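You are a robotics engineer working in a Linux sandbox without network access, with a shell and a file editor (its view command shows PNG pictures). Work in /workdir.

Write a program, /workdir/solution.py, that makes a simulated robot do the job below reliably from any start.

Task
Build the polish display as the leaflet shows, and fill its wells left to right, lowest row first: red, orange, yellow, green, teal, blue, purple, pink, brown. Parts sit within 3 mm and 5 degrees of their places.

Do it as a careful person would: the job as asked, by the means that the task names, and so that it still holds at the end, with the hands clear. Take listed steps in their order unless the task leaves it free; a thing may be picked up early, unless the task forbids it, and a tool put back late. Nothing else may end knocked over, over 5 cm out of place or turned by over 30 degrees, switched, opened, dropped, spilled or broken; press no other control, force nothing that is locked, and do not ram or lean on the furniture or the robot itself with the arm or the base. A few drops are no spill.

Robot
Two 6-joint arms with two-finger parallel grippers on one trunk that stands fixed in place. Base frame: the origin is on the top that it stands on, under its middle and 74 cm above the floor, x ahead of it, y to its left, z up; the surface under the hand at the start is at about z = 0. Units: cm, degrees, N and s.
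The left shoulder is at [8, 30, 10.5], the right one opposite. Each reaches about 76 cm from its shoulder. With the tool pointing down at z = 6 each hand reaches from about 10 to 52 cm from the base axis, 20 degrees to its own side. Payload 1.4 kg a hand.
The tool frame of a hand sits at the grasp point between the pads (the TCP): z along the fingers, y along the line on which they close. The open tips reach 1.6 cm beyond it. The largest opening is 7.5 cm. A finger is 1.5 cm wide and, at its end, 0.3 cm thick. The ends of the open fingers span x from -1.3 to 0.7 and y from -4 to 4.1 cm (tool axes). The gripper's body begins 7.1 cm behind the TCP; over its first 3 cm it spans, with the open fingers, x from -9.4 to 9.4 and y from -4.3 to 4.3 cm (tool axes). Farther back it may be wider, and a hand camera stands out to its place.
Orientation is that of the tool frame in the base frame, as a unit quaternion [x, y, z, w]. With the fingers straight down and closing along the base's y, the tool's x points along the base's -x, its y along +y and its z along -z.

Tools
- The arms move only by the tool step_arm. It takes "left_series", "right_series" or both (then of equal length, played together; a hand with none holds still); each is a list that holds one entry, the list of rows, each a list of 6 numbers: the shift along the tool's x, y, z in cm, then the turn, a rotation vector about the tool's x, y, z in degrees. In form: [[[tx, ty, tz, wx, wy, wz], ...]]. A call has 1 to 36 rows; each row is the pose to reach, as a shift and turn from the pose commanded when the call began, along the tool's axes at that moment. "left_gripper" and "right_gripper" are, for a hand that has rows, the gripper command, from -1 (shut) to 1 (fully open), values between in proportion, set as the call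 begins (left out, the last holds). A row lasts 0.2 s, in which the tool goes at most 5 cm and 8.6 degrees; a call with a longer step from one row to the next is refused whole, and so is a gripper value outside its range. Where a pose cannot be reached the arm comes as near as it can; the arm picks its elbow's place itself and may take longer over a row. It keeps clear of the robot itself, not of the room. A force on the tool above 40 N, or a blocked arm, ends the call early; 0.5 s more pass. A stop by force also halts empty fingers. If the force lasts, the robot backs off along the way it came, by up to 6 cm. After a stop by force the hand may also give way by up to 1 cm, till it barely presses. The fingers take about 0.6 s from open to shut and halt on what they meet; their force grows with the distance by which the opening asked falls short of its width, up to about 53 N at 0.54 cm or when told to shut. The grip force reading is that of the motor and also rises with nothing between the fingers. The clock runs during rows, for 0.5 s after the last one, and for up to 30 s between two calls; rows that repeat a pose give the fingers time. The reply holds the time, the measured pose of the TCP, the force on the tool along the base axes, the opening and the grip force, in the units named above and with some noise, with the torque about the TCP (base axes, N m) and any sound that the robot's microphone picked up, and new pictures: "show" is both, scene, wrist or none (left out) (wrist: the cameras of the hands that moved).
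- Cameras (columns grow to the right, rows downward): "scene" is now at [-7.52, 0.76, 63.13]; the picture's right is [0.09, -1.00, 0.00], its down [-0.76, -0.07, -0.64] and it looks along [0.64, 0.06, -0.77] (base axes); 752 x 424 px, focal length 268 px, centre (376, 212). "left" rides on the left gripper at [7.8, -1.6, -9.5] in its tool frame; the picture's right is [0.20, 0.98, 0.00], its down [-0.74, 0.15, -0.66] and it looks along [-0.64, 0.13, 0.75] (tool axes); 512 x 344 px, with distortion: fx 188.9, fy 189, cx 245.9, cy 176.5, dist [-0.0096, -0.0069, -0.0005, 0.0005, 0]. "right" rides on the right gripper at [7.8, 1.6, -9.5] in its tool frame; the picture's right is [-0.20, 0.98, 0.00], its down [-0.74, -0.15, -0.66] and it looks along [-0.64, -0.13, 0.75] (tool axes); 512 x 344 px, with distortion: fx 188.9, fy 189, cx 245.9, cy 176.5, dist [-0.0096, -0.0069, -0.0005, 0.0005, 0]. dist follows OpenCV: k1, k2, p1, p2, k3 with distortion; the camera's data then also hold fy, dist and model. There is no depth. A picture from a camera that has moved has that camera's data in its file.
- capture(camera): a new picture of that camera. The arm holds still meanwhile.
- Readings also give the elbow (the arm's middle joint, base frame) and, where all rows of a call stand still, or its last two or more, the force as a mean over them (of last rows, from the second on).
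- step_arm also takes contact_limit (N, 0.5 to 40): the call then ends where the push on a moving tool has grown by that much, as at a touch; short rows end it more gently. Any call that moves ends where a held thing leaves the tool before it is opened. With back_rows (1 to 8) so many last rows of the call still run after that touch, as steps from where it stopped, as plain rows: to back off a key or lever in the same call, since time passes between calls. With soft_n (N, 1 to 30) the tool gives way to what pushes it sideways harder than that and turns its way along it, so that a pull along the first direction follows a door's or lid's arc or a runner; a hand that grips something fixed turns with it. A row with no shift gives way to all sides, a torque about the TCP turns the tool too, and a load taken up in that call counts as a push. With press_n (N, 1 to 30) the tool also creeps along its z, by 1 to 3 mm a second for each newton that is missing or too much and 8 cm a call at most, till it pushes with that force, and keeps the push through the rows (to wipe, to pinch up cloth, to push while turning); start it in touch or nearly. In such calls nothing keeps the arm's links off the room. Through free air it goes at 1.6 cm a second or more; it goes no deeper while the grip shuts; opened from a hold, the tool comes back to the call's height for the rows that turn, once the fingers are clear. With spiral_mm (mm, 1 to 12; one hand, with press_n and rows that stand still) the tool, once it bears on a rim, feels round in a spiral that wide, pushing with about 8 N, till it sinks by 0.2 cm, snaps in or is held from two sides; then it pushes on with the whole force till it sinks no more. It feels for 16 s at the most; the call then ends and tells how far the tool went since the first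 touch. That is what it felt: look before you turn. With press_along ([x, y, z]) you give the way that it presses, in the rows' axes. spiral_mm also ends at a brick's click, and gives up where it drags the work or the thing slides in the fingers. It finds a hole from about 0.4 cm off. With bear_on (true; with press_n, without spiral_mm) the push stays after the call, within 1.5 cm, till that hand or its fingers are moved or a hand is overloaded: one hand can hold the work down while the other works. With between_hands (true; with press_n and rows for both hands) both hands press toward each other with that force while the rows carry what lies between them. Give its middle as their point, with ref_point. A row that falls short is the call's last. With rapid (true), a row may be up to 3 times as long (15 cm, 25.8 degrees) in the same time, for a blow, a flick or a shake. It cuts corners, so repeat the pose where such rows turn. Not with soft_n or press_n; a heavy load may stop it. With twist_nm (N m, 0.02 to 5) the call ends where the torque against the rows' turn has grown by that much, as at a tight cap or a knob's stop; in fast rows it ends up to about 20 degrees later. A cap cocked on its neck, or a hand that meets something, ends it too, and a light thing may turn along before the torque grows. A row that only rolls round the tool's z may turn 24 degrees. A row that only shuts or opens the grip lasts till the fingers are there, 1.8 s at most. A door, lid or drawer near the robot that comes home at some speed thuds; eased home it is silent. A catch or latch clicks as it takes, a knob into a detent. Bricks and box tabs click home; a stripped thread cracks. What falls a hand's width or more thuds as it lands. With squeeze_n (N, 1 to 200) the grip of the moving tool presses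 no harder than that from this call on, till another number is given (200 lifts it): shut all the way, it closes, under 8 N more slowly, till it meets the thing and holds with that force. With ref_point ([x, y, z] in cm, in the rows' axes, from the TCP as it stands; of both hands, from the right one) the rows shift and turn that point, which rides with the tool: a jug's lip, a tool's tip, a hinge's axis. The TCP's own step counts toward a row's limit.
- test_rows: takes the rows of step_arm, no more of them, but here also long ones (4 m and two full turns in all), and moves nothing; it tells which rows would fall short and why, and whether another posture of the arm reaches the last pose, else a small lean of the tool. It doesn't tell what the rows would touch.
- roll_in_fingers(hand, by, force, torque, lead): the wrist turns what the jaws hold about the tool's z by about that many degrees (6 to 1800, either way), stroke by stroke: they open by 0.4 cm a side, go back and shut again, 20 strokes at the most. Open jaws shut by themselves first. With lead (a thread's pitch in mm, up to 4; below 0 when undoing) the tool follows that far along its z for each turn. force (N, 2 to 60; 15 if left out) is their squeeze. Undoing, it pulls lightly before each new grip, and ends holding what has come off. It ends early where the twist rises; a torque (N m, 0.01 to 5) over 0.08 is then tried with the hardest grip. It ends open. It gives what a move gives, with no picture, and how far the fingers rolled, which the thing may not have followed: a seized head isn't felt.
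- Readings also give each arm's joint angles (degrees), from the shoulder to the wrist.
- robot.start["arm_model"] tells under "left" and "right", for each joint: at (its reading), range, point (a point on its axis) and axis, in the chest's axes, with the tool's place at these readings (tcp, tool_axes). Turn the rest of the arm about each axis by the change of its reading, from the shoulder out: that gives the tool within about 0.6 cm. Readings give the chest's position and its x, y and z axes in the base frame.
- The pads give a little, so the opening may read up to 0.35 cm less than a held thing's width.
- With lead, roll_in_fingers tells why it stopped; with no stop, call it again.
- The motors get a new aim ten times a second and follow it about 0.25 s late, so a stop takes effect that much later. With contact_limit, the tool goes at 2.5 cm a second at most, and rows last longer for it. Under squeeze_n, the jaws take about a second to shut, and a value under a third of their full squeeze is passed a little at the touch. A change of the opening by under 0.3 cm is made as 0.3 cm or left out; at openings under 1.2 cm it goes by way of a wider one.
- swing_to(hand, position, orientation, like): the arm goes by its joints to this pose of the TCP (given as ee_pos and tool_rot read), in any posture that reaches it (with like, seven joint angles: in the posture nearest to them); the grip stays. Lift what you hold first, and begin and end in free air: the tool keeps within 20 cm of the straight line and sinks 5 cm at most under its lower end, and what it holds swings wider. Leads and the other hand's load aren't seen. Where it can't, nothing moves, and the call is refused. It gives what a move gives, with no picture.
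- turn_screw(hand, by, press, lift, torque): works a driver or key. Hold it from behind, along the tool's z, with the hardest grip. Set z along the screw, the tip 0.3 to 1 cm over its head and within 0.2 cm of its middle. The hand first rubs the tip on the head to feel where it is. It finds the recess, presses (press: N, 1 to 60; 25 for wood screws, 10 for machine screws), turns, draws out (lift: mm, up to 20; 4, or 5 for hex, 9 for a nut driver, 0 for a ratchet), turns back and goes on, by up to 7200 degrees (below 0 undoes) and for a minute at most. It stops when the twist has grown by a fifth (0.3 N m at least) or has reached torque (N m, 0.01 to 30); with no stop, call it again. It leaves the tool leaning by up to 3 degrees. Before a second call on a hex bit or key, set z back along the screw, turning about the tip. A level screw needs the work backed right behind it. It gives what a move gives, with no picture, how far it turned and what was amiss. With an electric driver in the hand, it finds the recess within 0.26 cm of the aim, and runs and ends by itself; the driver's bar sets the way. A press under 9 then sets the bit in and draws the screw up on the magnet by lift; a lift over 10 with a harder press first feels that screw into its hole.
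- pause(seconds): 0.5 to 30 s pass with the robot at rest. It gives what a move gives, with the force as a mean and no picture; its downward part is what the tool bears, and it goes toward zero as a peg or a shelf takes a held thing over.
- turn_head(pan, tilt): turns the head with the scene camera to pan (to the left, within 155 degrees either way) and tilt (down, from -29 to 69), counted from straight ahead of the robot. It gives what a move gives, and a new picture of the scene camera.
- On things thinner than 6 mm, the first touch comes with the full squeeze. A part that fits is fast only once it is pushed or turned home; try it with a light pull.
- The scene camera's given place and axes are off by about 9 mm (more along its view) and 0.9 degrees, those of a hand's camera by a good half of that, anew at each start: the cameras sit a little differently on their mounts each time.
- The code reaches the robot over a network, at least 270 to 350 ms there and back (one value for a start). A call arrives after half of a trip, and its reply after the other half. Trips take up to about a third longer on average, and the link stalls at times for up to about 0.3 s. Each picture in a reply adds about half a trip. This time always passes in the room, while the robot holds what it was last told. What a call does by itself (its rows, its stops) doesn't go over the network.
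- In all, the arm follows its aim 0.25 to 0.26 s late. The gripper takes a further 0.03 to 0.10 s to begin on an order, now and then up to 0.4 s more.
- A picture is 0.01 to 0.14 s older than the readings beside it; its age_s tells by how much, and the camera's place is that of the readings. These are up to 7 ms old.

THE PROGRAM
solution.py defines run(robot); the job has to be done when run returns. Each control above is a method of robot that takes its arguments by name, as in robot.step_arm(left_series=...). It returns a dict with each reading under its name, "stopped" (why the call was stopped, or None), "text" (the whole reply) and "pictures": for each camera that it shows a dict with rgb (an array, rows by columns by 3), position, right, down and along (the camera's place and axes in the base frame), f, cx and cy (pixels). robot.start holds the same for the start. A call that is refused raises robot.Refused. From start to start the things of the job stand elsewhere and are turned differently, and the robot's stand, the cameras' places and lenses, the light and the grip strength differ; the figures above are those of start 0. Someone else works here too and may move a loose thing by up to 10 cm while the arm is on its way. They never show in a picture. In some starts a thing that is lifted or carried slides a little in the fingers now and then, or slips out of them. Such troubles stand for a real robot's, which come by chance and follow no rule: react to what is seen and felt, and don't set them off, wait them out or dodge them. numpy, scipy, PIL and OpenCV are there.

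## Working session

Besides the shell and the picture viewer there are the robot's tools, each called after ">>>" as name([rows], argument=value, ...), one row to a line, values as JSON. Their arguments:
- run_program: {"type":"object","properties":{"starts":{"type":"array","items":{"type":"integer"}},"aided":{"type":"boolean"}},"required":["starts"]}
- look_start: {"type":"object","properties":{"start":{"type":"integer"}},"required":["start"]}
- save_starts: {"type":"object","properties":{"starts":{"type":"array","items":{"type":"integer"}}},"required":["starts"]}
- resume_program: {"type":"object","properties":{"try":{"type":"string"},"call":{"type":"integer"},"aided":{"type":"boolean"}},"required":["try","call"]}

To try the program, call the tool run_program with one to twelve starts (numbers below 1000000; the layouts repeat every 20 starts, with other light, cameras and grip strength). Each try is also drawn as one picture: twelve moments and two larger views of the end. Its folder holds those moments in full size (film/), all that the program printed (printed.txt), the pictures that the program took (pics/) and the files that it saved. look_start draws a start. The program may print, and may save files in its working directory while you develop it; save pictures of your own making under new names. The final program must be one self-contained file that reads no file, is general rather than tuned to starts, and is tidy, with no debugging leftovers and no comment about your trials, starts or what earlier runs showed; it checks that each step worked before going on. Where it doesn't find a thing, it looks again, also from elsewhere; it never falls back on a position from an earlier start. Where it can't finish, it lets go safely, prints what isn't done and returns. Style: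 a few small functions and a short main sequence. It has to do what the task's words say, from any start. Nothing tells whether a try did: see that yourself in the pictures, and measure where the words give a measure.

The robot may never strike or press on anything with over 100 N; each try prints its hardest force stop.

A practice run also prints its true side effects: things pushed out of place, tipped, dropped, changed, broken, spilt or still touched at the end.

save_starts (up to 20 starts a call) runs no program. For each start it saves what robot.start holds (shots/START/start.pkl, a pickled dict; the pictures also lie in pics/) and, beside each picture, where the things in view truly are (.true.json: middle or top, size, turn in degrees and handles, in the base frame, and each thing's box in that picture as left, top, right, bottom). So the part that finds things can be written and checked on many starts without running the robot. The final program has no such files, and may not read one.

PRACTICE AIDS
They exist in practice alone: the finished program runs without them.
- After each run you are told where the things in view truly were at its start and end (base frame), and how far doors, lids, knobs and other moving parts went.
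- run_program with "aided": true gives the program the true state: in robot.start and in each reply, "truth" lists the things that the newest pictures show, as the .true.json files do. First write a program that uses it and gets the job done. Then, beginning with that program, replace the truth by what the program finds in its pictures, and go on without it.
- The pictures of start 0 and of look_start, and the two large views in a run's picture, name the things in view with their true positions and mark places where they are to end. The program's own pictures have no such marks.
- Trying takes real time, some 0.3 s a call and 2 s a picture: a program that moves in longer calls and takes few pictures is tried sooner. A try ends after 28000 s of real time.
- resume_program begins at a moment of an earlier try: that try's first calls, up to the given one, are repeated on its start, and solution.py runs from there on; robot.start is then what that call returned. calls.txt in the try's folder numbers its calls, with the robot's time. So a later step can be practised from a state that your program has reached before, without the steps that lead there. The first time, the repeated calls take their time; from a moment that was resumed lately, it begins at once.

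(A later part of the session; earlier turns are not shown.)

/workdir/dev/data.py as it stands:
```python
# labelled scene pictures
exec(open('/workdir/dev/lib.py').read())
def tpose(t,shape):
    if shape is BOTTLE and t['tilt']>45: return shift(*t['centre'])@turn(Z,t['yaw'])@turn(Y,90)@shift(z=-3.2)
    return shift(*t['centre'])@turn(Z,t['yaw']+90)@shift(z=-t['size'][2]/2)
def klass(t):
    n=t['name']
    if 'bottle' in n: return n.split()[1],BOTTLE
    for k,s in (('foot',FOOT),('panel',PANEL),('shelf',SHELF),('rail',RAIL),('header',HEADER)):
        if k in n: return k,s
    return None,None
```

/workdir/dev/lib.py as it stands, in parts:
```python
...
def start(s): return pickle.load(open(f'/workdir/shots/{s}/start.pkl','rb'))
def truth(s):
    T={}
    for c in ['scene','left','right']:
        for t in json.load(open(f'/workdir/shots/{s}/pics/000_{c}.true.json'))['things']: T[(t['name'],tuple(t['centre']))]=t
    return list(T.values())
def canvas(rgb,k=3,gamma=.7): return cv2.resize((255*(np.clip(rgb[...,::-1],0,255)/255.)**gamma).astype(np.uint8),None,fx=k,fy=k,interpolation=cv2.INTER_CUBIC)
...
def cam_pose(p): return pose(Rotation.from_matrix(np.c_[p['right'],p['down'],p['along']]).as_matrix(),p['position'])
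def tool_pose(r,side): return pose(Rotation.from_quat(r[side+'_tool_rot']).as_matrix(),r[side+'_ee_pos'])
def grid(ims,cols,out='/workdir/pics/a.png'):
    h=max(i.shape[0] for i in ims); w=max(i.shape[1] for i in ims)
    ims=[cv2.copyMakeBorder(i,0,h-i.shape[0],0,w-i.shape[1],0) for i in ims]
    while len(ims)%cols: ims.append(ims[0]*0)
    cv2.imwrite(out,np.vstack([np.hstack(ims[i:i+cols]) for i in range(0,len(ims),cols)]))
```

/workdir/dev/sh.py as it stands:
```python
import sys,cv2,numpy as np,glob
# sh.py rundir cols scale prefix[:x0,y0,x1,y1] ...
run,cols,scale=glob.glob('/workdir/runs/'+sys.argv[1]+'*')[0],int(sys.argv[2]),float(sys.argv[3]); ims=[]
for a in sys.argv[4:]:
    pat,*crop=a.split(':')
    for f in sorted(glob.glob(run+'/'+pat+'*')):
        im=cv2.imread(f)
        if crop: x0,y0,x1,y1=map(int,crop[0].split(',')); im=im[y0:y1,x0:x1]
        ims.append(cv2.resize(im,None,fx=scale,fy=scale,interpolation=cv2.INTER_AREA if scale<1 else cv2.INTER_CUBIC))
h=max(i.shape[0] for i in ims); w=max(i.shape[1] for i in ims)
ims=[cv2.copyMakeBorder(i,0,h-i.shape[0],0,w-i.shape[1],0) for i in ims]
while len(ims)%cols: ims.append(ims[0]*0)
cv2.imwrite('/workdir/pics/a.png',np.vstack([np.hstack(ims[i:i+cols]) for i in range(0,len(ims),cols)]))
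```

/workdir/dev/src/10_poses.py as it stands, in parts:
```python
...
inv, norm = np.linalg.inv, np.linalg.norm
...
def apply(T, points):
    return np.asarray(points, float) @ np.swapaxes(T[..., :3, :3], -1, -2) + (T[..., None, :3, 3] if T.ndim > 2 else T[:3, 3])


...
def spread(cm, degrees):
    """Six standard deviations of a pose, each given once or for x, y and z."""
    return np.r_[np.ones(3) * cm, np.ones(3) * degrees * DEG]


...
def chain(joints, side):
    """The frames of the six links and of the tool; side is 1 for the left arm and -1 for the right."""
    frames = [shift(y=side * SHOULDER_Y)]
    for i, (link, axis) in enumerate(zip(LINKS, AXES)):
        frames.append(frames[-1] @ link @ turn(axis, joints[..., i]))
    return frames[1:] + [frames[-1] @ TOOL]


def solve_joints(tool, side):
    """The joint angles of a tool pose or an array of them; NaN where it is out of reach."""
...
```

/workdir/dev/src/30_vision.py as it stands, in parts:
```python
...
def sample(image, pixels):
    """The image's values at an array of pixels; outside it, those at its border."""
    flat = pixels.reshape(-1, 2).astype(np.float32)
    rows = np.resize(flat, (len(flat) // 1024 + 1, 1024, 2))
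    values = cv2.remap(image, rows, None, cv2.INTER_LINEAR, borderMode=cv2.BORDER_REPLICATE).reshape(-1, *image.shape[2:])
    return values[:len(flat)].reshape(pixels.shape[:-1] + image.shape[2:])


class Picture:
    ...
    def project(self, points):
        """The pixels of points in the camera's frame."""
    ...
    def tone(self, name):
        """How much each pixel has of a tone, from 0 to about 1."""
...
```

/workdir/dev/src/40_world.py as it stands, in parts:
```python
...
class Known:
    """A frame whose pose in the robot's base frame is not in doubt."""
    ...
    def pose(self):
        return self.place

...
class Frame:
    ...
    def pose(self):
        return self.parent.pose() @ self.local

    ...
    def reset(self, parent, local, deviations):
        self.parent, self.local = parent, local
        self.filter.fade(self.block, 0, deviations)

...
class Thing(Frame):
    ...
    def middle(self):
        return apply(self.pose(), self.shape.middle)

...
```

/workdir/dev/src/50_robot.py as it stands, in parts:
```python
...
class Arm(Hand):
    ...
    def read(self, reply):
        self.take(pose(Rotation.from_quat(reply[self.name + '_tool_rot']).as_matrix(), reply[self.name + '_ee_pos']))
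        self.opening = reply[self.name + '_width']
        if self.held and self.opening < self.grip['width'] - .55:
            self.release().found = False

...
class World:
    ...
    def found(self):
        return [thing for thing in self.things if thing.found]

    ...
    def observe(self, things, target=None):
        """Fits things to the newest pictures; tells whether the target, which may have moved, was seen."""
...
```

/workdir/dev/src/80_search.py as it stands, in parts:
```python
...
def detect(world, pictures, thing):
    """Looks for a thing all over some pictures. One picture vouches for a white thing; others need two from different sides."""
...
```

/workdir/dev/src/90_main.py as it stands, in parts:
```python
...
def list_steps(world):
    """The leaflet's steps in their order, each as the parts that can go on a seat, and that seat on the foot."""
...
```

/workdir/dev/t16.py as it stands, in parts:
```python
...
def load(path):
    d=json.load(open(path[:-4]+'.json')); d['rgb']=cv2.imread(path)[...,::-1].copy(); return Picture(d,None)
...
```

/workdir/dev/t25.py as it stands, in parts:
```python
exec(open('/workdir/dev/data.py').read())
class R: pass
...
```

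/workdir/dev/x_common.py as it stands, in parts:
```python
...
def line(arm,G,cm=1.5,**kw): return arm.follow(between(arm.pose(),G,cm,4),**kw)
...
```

>>> run_program(starts=[2], aided=true)

```text
start 2: the program crashed; ended at 112 s after 18 calls; force stops 0; side effects: none; picture: runs/021_start2/film.png
truly, at the start (base frame, cm): marble display foot middle [38.4, 5.7, 0.9], turned -88.0 degrees; stepped side panel middle [37.3, 44.0, 11.0], turned -90.0 degrees; stepped side panel middle [37.3, 38.6, 11.0], turned -90.0 degrees; white display shelf middle [39.4, 21.3, 1.6], turned 179.0 degrees; square red gel bottle middle [54.9, -40.5, 1.3], turned 143.0 degrees; square orange gel bottle middle [32.1, -35.4, 4.0], turned -90.0 degrees; square yellow gel bottle middle [50.0, -27.7, 4.0], turned -92.0 degrees; white display shelf middle [37.3, -15.0, 1.6], turned 0.0 degrees; square green gel bottle middle [42.5, -35.4, 4.0], turned -90.0 degrees; square teal gel bottle middle [18.1, -17.2, 3.2], turned -27.0 degrees; square blue gel bottle middle [42.5, -29.2, 4.0], turned -90.0 degrees; white display shelf middle [37.3, -22.2, 1.6], turned 0.0 degrees; square purple gel bottle middle [37.3, -35.4, 4.0], turned -90.0 degrees; square pink gel bottle middle [32.1, -29.2, 4.0], turned -90.0 degrees; square brown gel bottle middle [25.8, -41.0, 3.2], turned 58.0 degrees; gold front rail middle [37.3, 29.0, 1.7], turned 0.0 degrees
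truly, at the end (base frame, cm): marble display foot middle [38.4, 5.7, 0.9], turned -88.0 degrees; stepped side panel middle [37.3, 44.0, 11.0], turned -90.0 degrees; stepped side panel middle [37.3, 38.6, 11.0], turned -90.0 degrees; white display shelf middle [39.4, 21.3, 1.6], turned 179.0 degrees; square red gel bottle middle [54.9, -40.5, 1.3], turned 143.0 degrees; square orange gel bottle middle [32.1, -35.4, 4.0], turned -90.0 degrees; square yellow gel bottle middle [50.0, -27.7, 4.0], turned -92.0 degrees; white display shelf middle [37.3, -15.0, 1.6], turned 0.0 degrees; square green gel bottle middle [42.5, -35.4, 4.0], turned -90.0 degrees; square teal gel bottle middle [18.1, -17.2, 3.2], turned -27.0 degrees; square blue gel bottle middle [42.5, -29.2, 4.0], turned -90.0 degrees; white display shelf middle [37.3, -22.2, 1.6], turned 0.0 degrees; square purple gel bottle middle [37.3, -35.4, 4.0], turned -90.0 degrees; square pink gel bottle middle [32.1, -29.2, 4.0], turned -90.0 degrees; square brown gel bottle middle [25.8, -41.0, 3.2], turned 58.0 degrees; gold front rail middle [37.3, 29.0, 1.7], turned 0.0 degrees
Traceback (most recent call last):
  File "solution.py", line 1584, in run
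    try: survey(w)
         ~~~~~~^^^
  File "solution.py", line 1490, in survey
    search(world, world.things)
    ~~~~~~^^^^^^^^^^^^^^^^^^^^^
  File "solution.py", line 1473, in search
    picture = peer(world, spot, pictures)
  File "solution.py", line 1448, in peer
    travel(arm, goal)
    ~~~~~~^^^^^^^^^^^
  File "solution.py", line 1035, in travel
    raise Trouble(f'the {arm.name} arm was stopped on its way')
<run_path>.Trouble: the left arm was stopped on its way
```

```bash
cd /workdir && cut -c1-170 runs/021_start2/log.txt | head -90
```

```text
[5]   see scene 
[5]   detect leaflet FOUND - 0.57/0.91 0.3s
[5]   detect foot FOUND T[38.4, 5.7, 0.9] y-88 t0 d[-0.16  1.03  0.02] t0 0.83/1.00 0.3s
[5]   detect side panel hint [56.04 46.1  10.35] 0.57/1.00 0.5s
[5]   detect side panel hint [64.63 51.52 10.35] 0.59/1.00 0.5s
[5]   detect shelf FOUND T[37.3, -22.2, 1.6] y0 t0 d[-0.5   0.97 -0.62] t0 0.94/1.00 0.4s
[5]   detect shelf FOUND T[37.3, -15.0, 1.6] y0 t0 d[-0.48  0.98 -0.38] t0 0.93/1.00 0.3s
[5]   detect shelf FOUND T[39.4, 21.3, 1.6] y179 t0 d[0.28 1.02 0.09] t3 0.91/1.00 0.3s
[5]   detect rail hint [38.75 30.77  1.14] 0.91/0.99 0.3s
[5]   detect red bottle hint [ 53.11 -38.89   1.72] 0.53/0.99 0.5s
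[5]   detect orange bottle hint [ 32.14 -35.17   3.37] 0.49/0.99 0.5s
[5]   detect yellow bottle hint [ 51.73 -28.1    1.79] 0.57/0.99 0.5s
[5]   detect green bottle hint [ 41.49 -34.44   3.65] 0.53/0.99 0.5s
[5]   detect teal bottle hint [ 17.61 -16.07   3.48] 0.77/0.99 0.5s
[5]   detect blue bottle hint [ 42.22 -28.46   3.54] 0.58/0.99 0.5s
[5]   detect purple bottle hint [ 37.63 -35.24   3.42] 0.50/0.99 0.5s
[5]   detect pink bottle hint [ 31.54 -28.42   3.69] 0.34/0.99 0.5s
[5]   detect brown bottle hint [ 24.51 -39.35   3.46] 0.78/0.99 0.5s
[5]   detect header hint [45.33 49.41  2.17] 0.39/0.99 0.3s
[6]   see scene leaf 0.75 foot 0.94 shel 0.99 shel 1.00 shel 1.00
[6]   detect side panel hint [39.82 39.94  9.71] 0.57/1.00 0.60/1.00 0.9s
[6]   detect side panel hint [39.35 39.62 10.15] 0.56/1.00 0.60/1.00 0.9s
[6]   detect rail hint [38.33 29.28  1.25] 0.90/0.99 0.91/0.99 0.5s
[6]   detect red bottle hint [ 55.   -41.04   1.48] 0.56/0.99 0.60/0.99 0.6s
[6]   detect orange bottle hint [ 32.73 -36.43   3.31] 0.46/0.99 0.65/0.99 0.7s
[6]   detect yellow bottle hint [ 50.42 -28.28   3.62] 0.52/0.99 0.56/0.99 0.7s
[6]   detect green bottle hint [ 43.05 -36.3    3.33] 0.54/0.99 0.57/0.99 0.7s
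[6]   detect teal bottle hint [ 18.15 -17.54   3.45] 0.78/0.99 0.74/0.99 0.7s
[6]   detect blue bottle hint [ 43.69 -30.33   3.2 ] 0.56/0.99 0.62/0.99 0.6s
[6]   detect purple bottle hint [ 38.85 -36.99   3.45] 0.49/0.99 0.49/0.99 0.7s
[6]   detect pink bottle hint [ 32.83 -30.17   3.45] 0.35/0.99 0.49/0.99 0.7s
[6]   detect brown bottle hint [ 25.67 -41.49   3.36] 0.79/0.99 0.78/0.99 0.7s
[6]   detect header hint [44.86 47.51  2.18] 0.39/0.99 0.30/0.99 0.5s
[9]   see right leaf 0.86 foot 0.89 shel 0.92 shel 0.94
[9]   detect side panel hint [40.07 39.51  9.8 ] 0.57/1.00 0.60/1.00 0.00/0.00 1.1s
[9]   detect side panel hint [38.89 39.03 10.29] 0.56/1.00 0.58/1.00 0.00/0.00 0.9s
[9]   detect rail hint [38.41 28.85  1.42] 0.89/0.99 0.91/0.99 0.00/0.00 0.6s
[9]   detect red bottle FOUND T[54.9, -40.5, 1.3] y143 t90 d[-0.17 -0.88 -0.17] t91 0.57/0.99 0.63/0.99 0.53/0.99 1.0s
[9]   detect orange bottle FOUND T[32.1, -35.4, 4.0] y-90 t0 d[-0.28 -0.04 -0.02] t2 0.44/0.99 0.58/0.99 0.68/0.86 0.9s
[9]   detect yellow bottle hint [ 50.66 -28.8    3.32] 0.52/0.99 0.57/0.99 0.00/0.00 0.9s
[9]   detect green bottle hint [ 42.29 -36.34   3.81] 0.53/0.99 0.57/0.99 0.00/0.00 0.9s
[9]   detect teal bottle hint [ 18.06 -17.73   3.51] 0.77/0.99 0.74/0.99 0.00/0.00 0.8s
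[9]   detect blue bottle hint [ 43.   -30.25   3.79] 0.57/0.99 0.59/0.99 0.12/0.17 0.9s
[9]   detect purple bottle hint [ 38.36 -37.07   3.79] 0.47/0.99 0.48/0.99 0.05/0.07 0.9s
[9]   detect pink bottle hint [ 32.69 -30.48   3.56] 0.34/0.99 0.47/0.99 0.19/0.99 0.8s
[9]   detect brown bottle FOUND T[25.8, -41.0, 3.2] y58 t0 d[-0.73 -0.15  0.48] t2 0.76/0.99 0.76/0.99 0.58/0.99 0.9s
[9]   detect header hint [44.86 47.51  2.18] 0.13/0.81 0.14/0.83 0.14/0.72 0.6s
[12]   see right leaf 0.82 shel 0.97 shel 0.98 red 0.90 oran 0.59 brow 0.29
[12]   detect side panel hint [39.62 44.99 10.  ] 0.52/0.94 0.52/0.93 0.00/0.00 0.00/0.00 1.2s
[12]   detect side panel hint [39.47 39.08 10.27] 0.57/1.00 0.59/1.00 0.00/0.00 0.00/0.00 1.2s
[12]   detect rail hint [38.63 28.98  1.08] 0.88/0.99 0.91/0.99 0.00/0.00 0.00/0.00 0.8s
[12]   detect yellow bottle FOUND T[50.0, -27.7, 4.0] y-92 t0 d[-0.37 -0.87 -0.08] t1 0.52/0.99 0.56/0.99 0.00/0.00 0.58/0.99 1.1s
[12]   detect green bottle FOUND T[42.5, -35.4, 4.0] y-90 t0 d[-0.59 -0.62  0.05] t1 0.54/0.99 0.55/0.99 0.00/0.00 0.59/0.99 1.1s
[12]   detect teal bottle FOUND T[18.1, -17.2, 3.2] y-27 t0 d[-0.27 -0.39  0.29] t0 0.77/0.99 0.73/0.99 0.00/0.00 0.68/0.99 1.1s
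[12]   detect blue bottle FOUND T[42.5, -29.2, 4.0] y-90 t0 d[-0.2  -0.71 -0.13] t0 0.55/0.99 0.58/0.99 0.21/0.23 0.51/0.99 1.1s
[12]   detect purple bottle FOUND T[37.3, -35.4, 4.0] y-90 t0 d[-0.49 -0.41 -0.08] t0 0.36/0.83 0.31/0.78 0.01/0.07 0.51/0.94 1.1s
[12]   detect pink bottle hint [ 31.87 -29.44   4.17] 0.22/0.94 0.32/0.95 0.48/0.99 0.49/0.99 1.1s
[12]   detect header hint [44.86 47.51  2.18] 0.20/0.99 0.16/0.99 0.00/0.00 0.00/0.00 0.8s
[13]   see scene leaf 0.82 foot 0.95 shel 1.00 shel 1.00 shel 1.00 red 0.82 oran 0.48 yell 0.73 gree 0.58 teal 0.65 blue 0.50 purp 0.41 brow 0.72
[13]   detect side panel hint [39.49 39.33 10.  ] 0.56/1.00 0.59/1.00 0.00/0.00 0.00/0.00 0.60/1.00 1.7s
[13]   detect side panel hint [39.56 39.23 10.3 ] 0.55/1.00 0.59/1.00 0.00/0.00 0.00/0.00 0.60/1.00 1.7s
[13]   detect rail hint [38.44 28.97  1.29] 0.87/0.99 0.92/0.99 0.00/0.00 0.00/0.00 0.91/0.99 1.0s
[13]   detect pink bottle hint [ 31.81 -29.38   4.29] 0.21/0.93 0.33/0.95 0.48/0.99 0.51/0.99 0.33/0.95 1.3s
[13]   detect header hint [44.86 47.51  2.18] 0.20/0.99 0.16/0.99 0.00/0.00 0.00/0.00 0.16/0.99 0.9s
[15]   see left leaf 0.85 foot 0.21 shel 0.23 shel 0.42 shel 0.19 red 0.05 yell 0.28
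[15]   detect side panel FOUND T[37.3, 38.6, 11.0] y-90 t0 d[ 2.96  0.9  -1.2 ] t0 0.53/1.00 0.58/1.00 0.00/0.00 0.00/0.00 0.58/1.00 0.62/1.00 2.0s
[15]   detect side panel FOUND T[37.3, 44.0, 11.0] y-90 t0 d[ 3.21  1.01 -1.05] t0 0.51/0.81 0.49/0.74 0.00/0.00 0.00/0.00 0.49/0.74 0.76/1.00 1.9s
[15]   detect rail FOUND T[37.3, 29.0, 1.7] y0 t0 d[ 2.68  0.18 -2.05] t2 0.85/0.99 0.93/0.99 0.00/0.00 0.00/0.00 0.92/0.99 0.48/0.99 1.2s
[15]   detect pink bottle FOUND T[32.1, -29.2, 4.0] y-90 t0 d[-0.39 -0.52 -0.12] t0 0.22/0.91 0.34/0.94 0.48/0.99 0.50/0.99 0.35/0.94 0.00/0.00 1.6s
[15]   detect header hint [44.86 47.51  2.18] 0.21/0.99 0.16/0.99 0.00/0.00 0.00/0.00 0.17/0.99 -0.00/0.24 1.2s
[17]   see right leaf 0.95 foot 0.87 shel 0.99 shel 0.98 yell 0.05 gree -0.00 teal 0.62 blue 0.34 brow 0.32
[17]   detect header hint [44.86 47.51  2.18] 0.16/0.99 0.00/0.00 0.00/0.00 0.16/0.99 -0.00/0.12 0.00/0.00 1.2s
[18] STOP stopped in row 30 (left hand): the arm was blocked (forearm on something outside); the com
```

```bash
cd /workdir && tail -3 runs/021_start2/calls.txt | cut -c1-200; ls runs/021_start2/film | tail -3; python3 dev/sh.py 021 2 .75 d009 d012 d015 d017; cp pics/a.png pics/b.png
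```

```text
16 102.1 s step_arm
17 103.4 s step_arm
18 111.7 s step_arm
09_102s.png
10_112s.png
11_112s.png
```

View /workdir/pics/b.png

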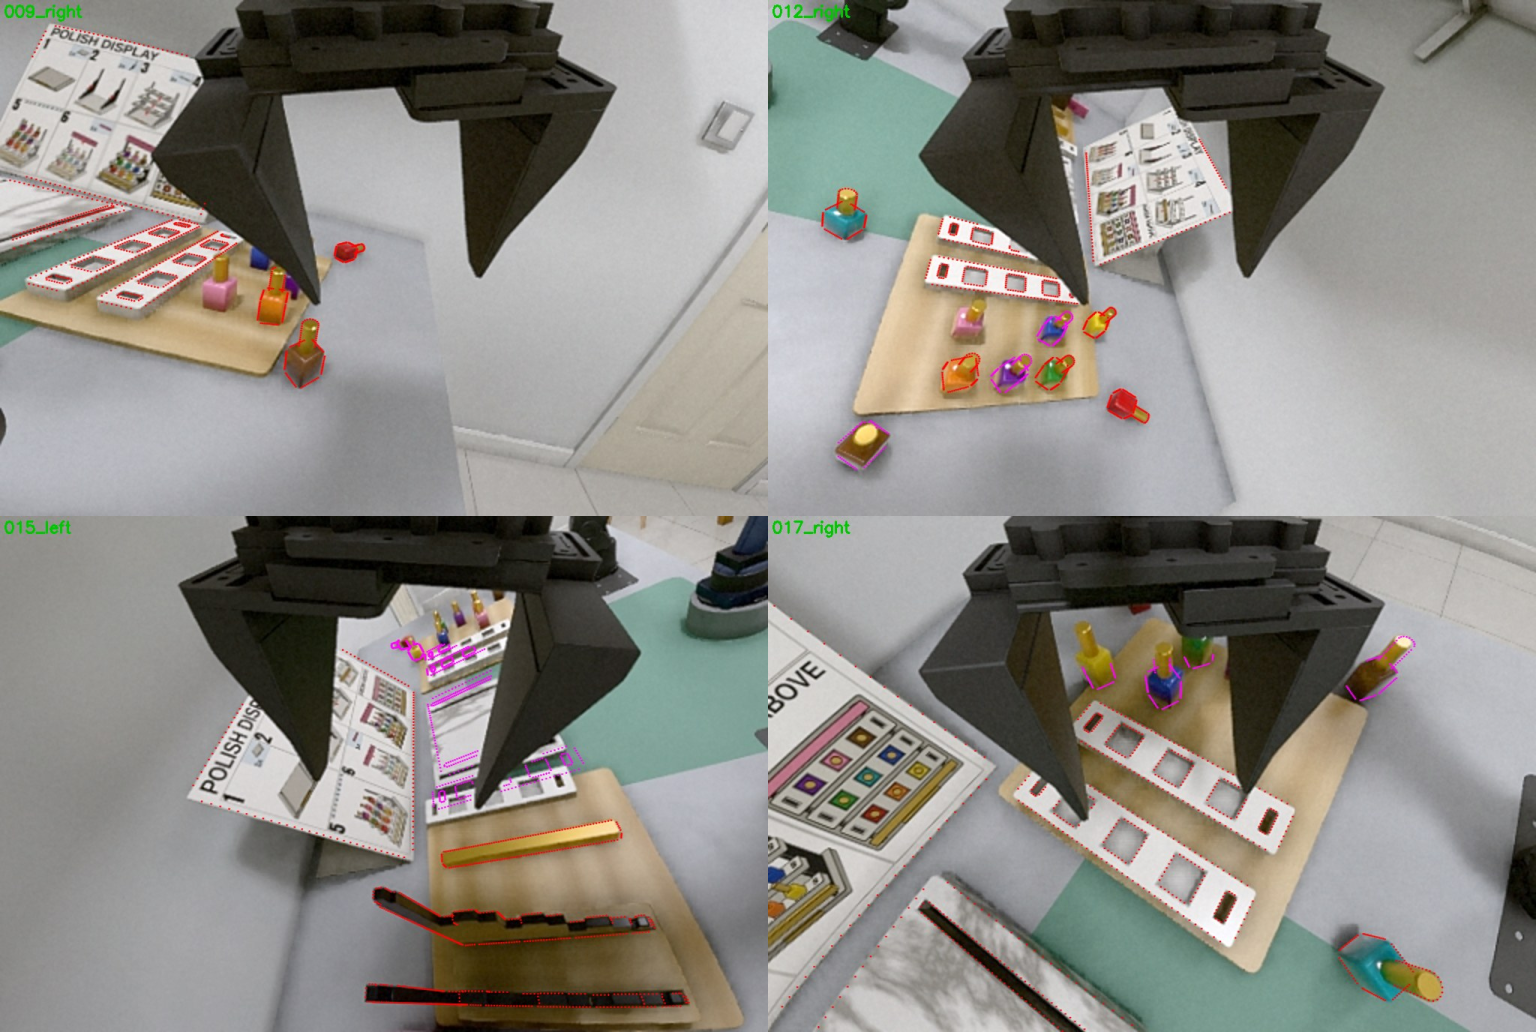

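View /workdir/runs/021_start2/film.png

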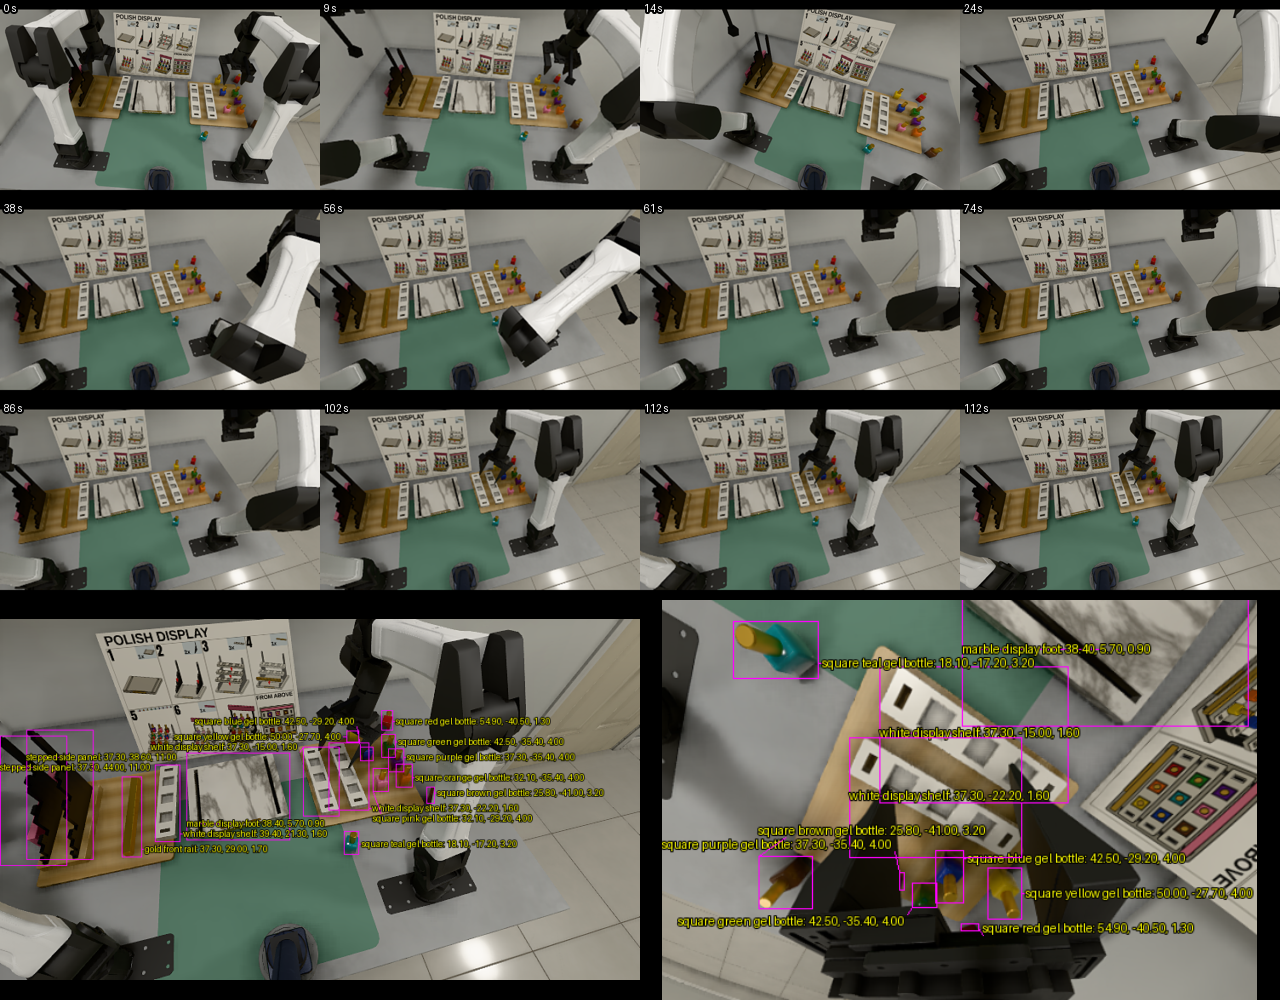

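```bash
cd /workdir && cat > dev/t28.py <<'EOF'
exec(open('/workdir/dev/data.py').read())
r=pickle.load(open('runs/021_start2/rec.pkl','rb')); x=r[-1][2]; print(x['stopped'],x['left_ee_pos'],x['left_elbow'],x['left_joint angles'])
fr=chain(solve_joints(tool_pose(x,'left'),1),1); print([f[:3,3].round(0) for f in fr])
ims=[]
for s in range(20):
    d=start(s)['pictures']['scene']; p=Picture(d,Known(None),np.zeros((0,6,4))); C=inv(cam_pose(d))
    v,u=np.meshgrid(np.arange(110,-90,-.6),np.arange(95,-10,-.6))
    px=p.project(apply(C,np.stack([u,v,0*u],-1).reshape(-1,3))).reshape(*u.shape,2)
    im=canvas(sample(p.rgb,px),1,.8); 
    for y in (80,-60): cv2.line(im,(int((110-y)/.6),0),(int((110-y)/.6),170),(0,255,255))
    cv2.line(im,(0,int(25/.6)),(340,int(25/.6)),(0,255,255))
    cv2.putText(im,str(s),(3,18),0,.6,(0,0,255),2); ims.append(im)
grid(ims,5)
EOF
python3 dev/t28.py
```

```text
stopped in row 30 (left hand): the arm was blocked (forearm on something outside); the commanded pose is now the measured one [37.41, 47.34, 18.45] [13.5, 37.9, 35.31] [-46.4, 19.8, 0.0, 75.8, 78.0, 56.2, 25.7]
[array([ 6., 30., 10.]), array([ 7., 31., 10.]), array([14., 38., 35.]), array([31., 56., 39.]), array([31., 57., 32.]), array([31., 57., 32.]), array([37., 47., 18.])]
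```

View /workdir/pics/a.png

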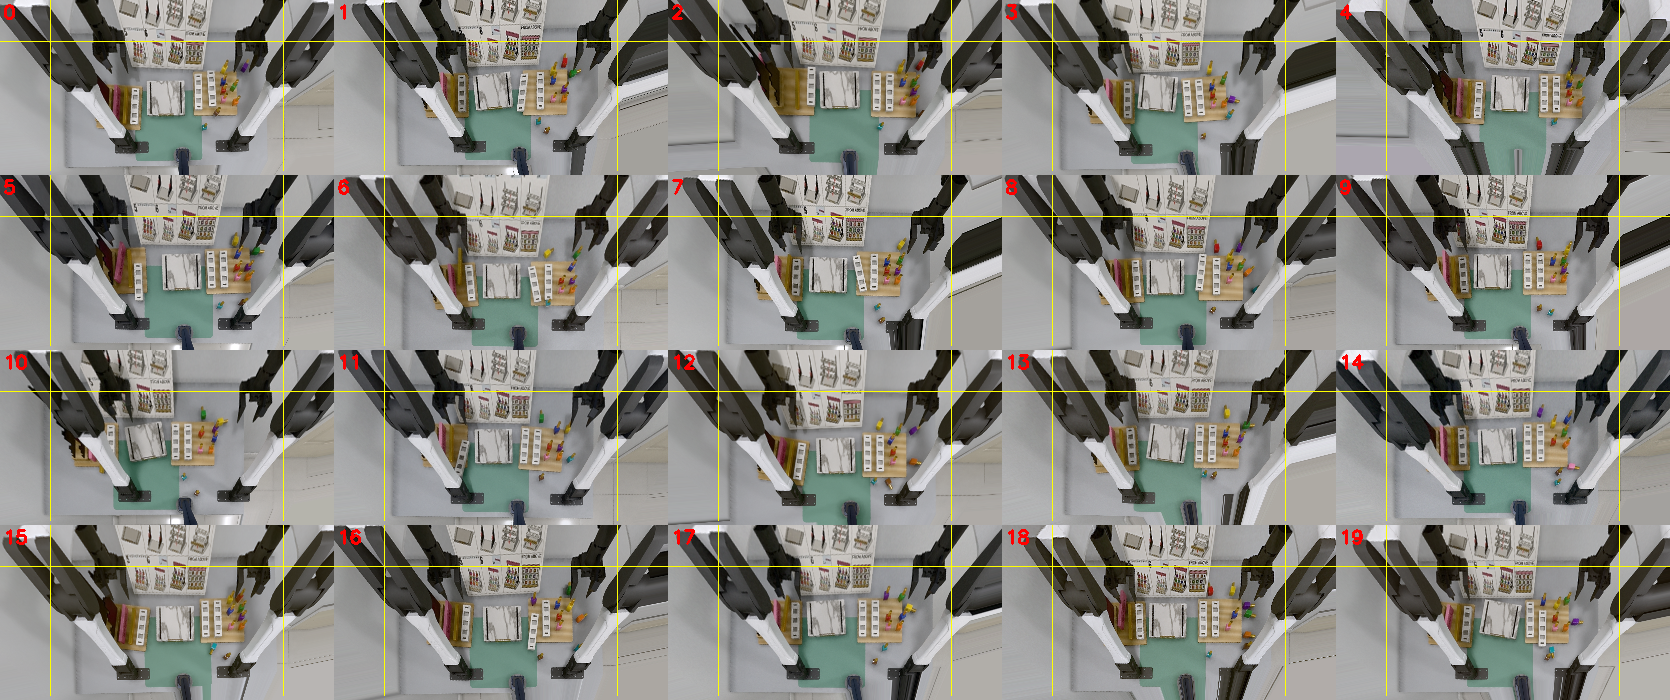

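```bash
cd /workdir && cat > dev/t29.py <<'EOF'
exec(open('/workdir/dev/data.py').read())
class R: pass
for s in range(20):
    r=R(); r.start=start(s); w=World(r); list_steps(w); p=w.pictures[w.head]; TT=truth(s)
    for t in TT:
        k,sh=klass(t)
        if k in('foot','shelf'):
            th=[x for x in w.things if x.name==k and not x.found][0]; th.reset(w.ground,tpose(t,sh),spread(.05,(.1 if t['tilt']<3 else 9,.1 if t['tilt']<3 else 9,.5))); th.found=True
    w.observe(w.found()); C=inv(p.camera.pose()); f=w.foot.pose()[:2,3]
    v,u=np.meshgrid(np.arange(55,95,.25),np.arange(8,26,.5)); im=sample(p.rgb,p.project(apply(C,np.stack([u,v,0*u],-1).reshape(-1,3))).reshape(*u.shape,2)).mean(2)
    pr=np.median(im,0); d=pr[12:-12]*2-pr[:-24]-pr[24:]; yl=v[0,12:-12][d.argmin()]
    u,v=np.meshgrid(np.arange(58,90,.25),np.arange(f[1]-34,f[1]-24,.5)); im=sample(p.rgb,p.project(apply(C,np.stack([u,v,0*u],-1).reshape(-1,3))).reshape(*u.shape,2)).mean(2)
    pr=np.median(im,0); d=pr[12:-12]*2-pr[:-24]-pr[24:]; xb=u[0,12:-12][d.argmin()]
    lf=w.things[0]; lf.log=[]; detect(w,[p],lf)
    print(s,f,'left',yl,round(yl-f[1],1),'back',xb,round(xb-f[0],1),'leaflet',lf.middle(),'%.1f %.1f'%(yl-lf.middle()[1],xb-lf.middle()[0]),'panel',max(t['centre'][1] for t in TT if 'panel' in t['name']))
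EOF
python3 dev/t29.py
```

```text
0 [34.3   9.01] left 69.5 60.5 back 74.0 39.7 leaflet [60.51  8.02 13.12] 61.5 13.5 panel 47.5
1 [37.91 15.26] left 74.0 58.7 back 75.75 37.8 leaflet [61.31 10.09 13.15] 63.9 14.4 panel 54.0
2 [38.4   5.68] left 64.75 59.1 back 74.25 35.8 leaflet [60.33  7.21 13.17] 57.5 13.9 panel 44.0
3 [38.82 16.1 ] left 74.5 58.4 back 74.25 35.4 leaflet [60.12 12.96 13.14] 61.5 14.1 panel 54.0
4 [37.58  4.78] left 64.5 59.7 back 73.25 35.7 leaflet [62.12 -1.27 13.02] 65.8 11.1 panel 43.4
5 [35.28  1.39] left 64.5 63.1 back 74.25 39.0 leaflet [60.85  4.16 13.04] 60.3 13.4 panel 45.6
6 [31.19 10.  ] left 69.0 59.0 back 69.5 38.3 leaflet [54.28 10.22 13.15] 58.8 15.2 panel 48.6
7 [35.52 14.32] left 74.25 59.9 back 74.5 39.0 leaflet [61.44 15.25 13.16] 59.0 13.1 panel 53.3
8 [32.5  12.22] left 69.25 57.0 back 69.5 37.0 leaflet [55.59 10.58 13.13] 58.7 13.9 panel 49.5
9 [37.49 15.72] left 74.25 58.5 back 74.5 37.0 leaflet [60.35 16.66 13.15] 57.6 14.1 panel 53.1
10 [37.91 22.66] left 84.5 61.8 back 74.0 36.1 leaflet [60.83 27.46 13.12] 57.0 13.2 panel 63.3
11 [36.62 14.2 ] left 74.5 60.3 back 74.0 37.4 leaflet [59.42 14.49 13.12] 60.0 14.6 panel 54.0
12 [31.12  8.1 ] left 69.25 61.1 back 69.25 38.1 leaflet [55.42 14.78 13.14] 54.5 13.8 panel 48.8
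13 [37.4  13.44] left 74.25 60.8 back 74.5 37.1 leaflet [60.96 11.65 13.15] 62.6 13.5 panel 54.5
14 [35.99 12.41] left 74.0 61.6 back 74.25 38.3 leaflet [60.97 14.43 13.14] 59.6 13.3 panel 53.1
15 [34.58  4.01] left 64.25 60.2 back 74.25 39.7 leaflet [60.43  7.27 13.14] 57.0 13.8 panel 43.9
16 [34.9  8.1] left 69.5 61.4 back 74.5 39.6 leaflet [60.7   8.   13.15] 61.5 13.8 panel 49.5
17 [38.2  16.01] left 74.25 58.2 back 74.25 36.0 leaflet [60.82 12.14 13.14] 62.1 13.4 panel 54.5
18 [36.83 10.71] left 69.25 58.5 back 74.5 37.7 leaflet [59.47  9.47 13.15] 59.8 15.0 panel 47.8
19 [37.99 12.44] left 74.25 61.8 back 74.25 36.3 leaflet [59.46 14.52 13.14] 59.7 14.8 panel 52.8
```

```bash
cd /workdir && cat > dev/t30.py <<'EOF'
exec(open('/workdir/dev/data.py').read())
r=pickle.load(open('runs/021_start2/rec.pkl','rb')); ims=[]
for n,cam,c in ((17,'right',(170,290,195,325)),(12,'right',(20,140,250,400)),(9,'right',(70,190,275,400))):
    p=Picture(r[n][2]['pictures'][cam],Known(None),np.zeros((0,6,4))); c=(slice(*c[:2]),slice(*c[2:])); k=3
    f=lambda a:canvas(a[c][::-1,::-1].copy(),k,1)
    ims+=[f(p.rgb),f(np.dstack([p.tone('gold'),p.tone('yellow'),p.tone('blue')+p.tone('purple')])*250),f(np.dstack([p.tone('orange')+p.tone('brown'),p.tone('green'),p.tone('pink')])*250),f(np.dstack([p.hsv[...,1]*250]*3))]
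grid(ims,4)
EOF
python3 dev/t30.py
```

```text
(no output)
```

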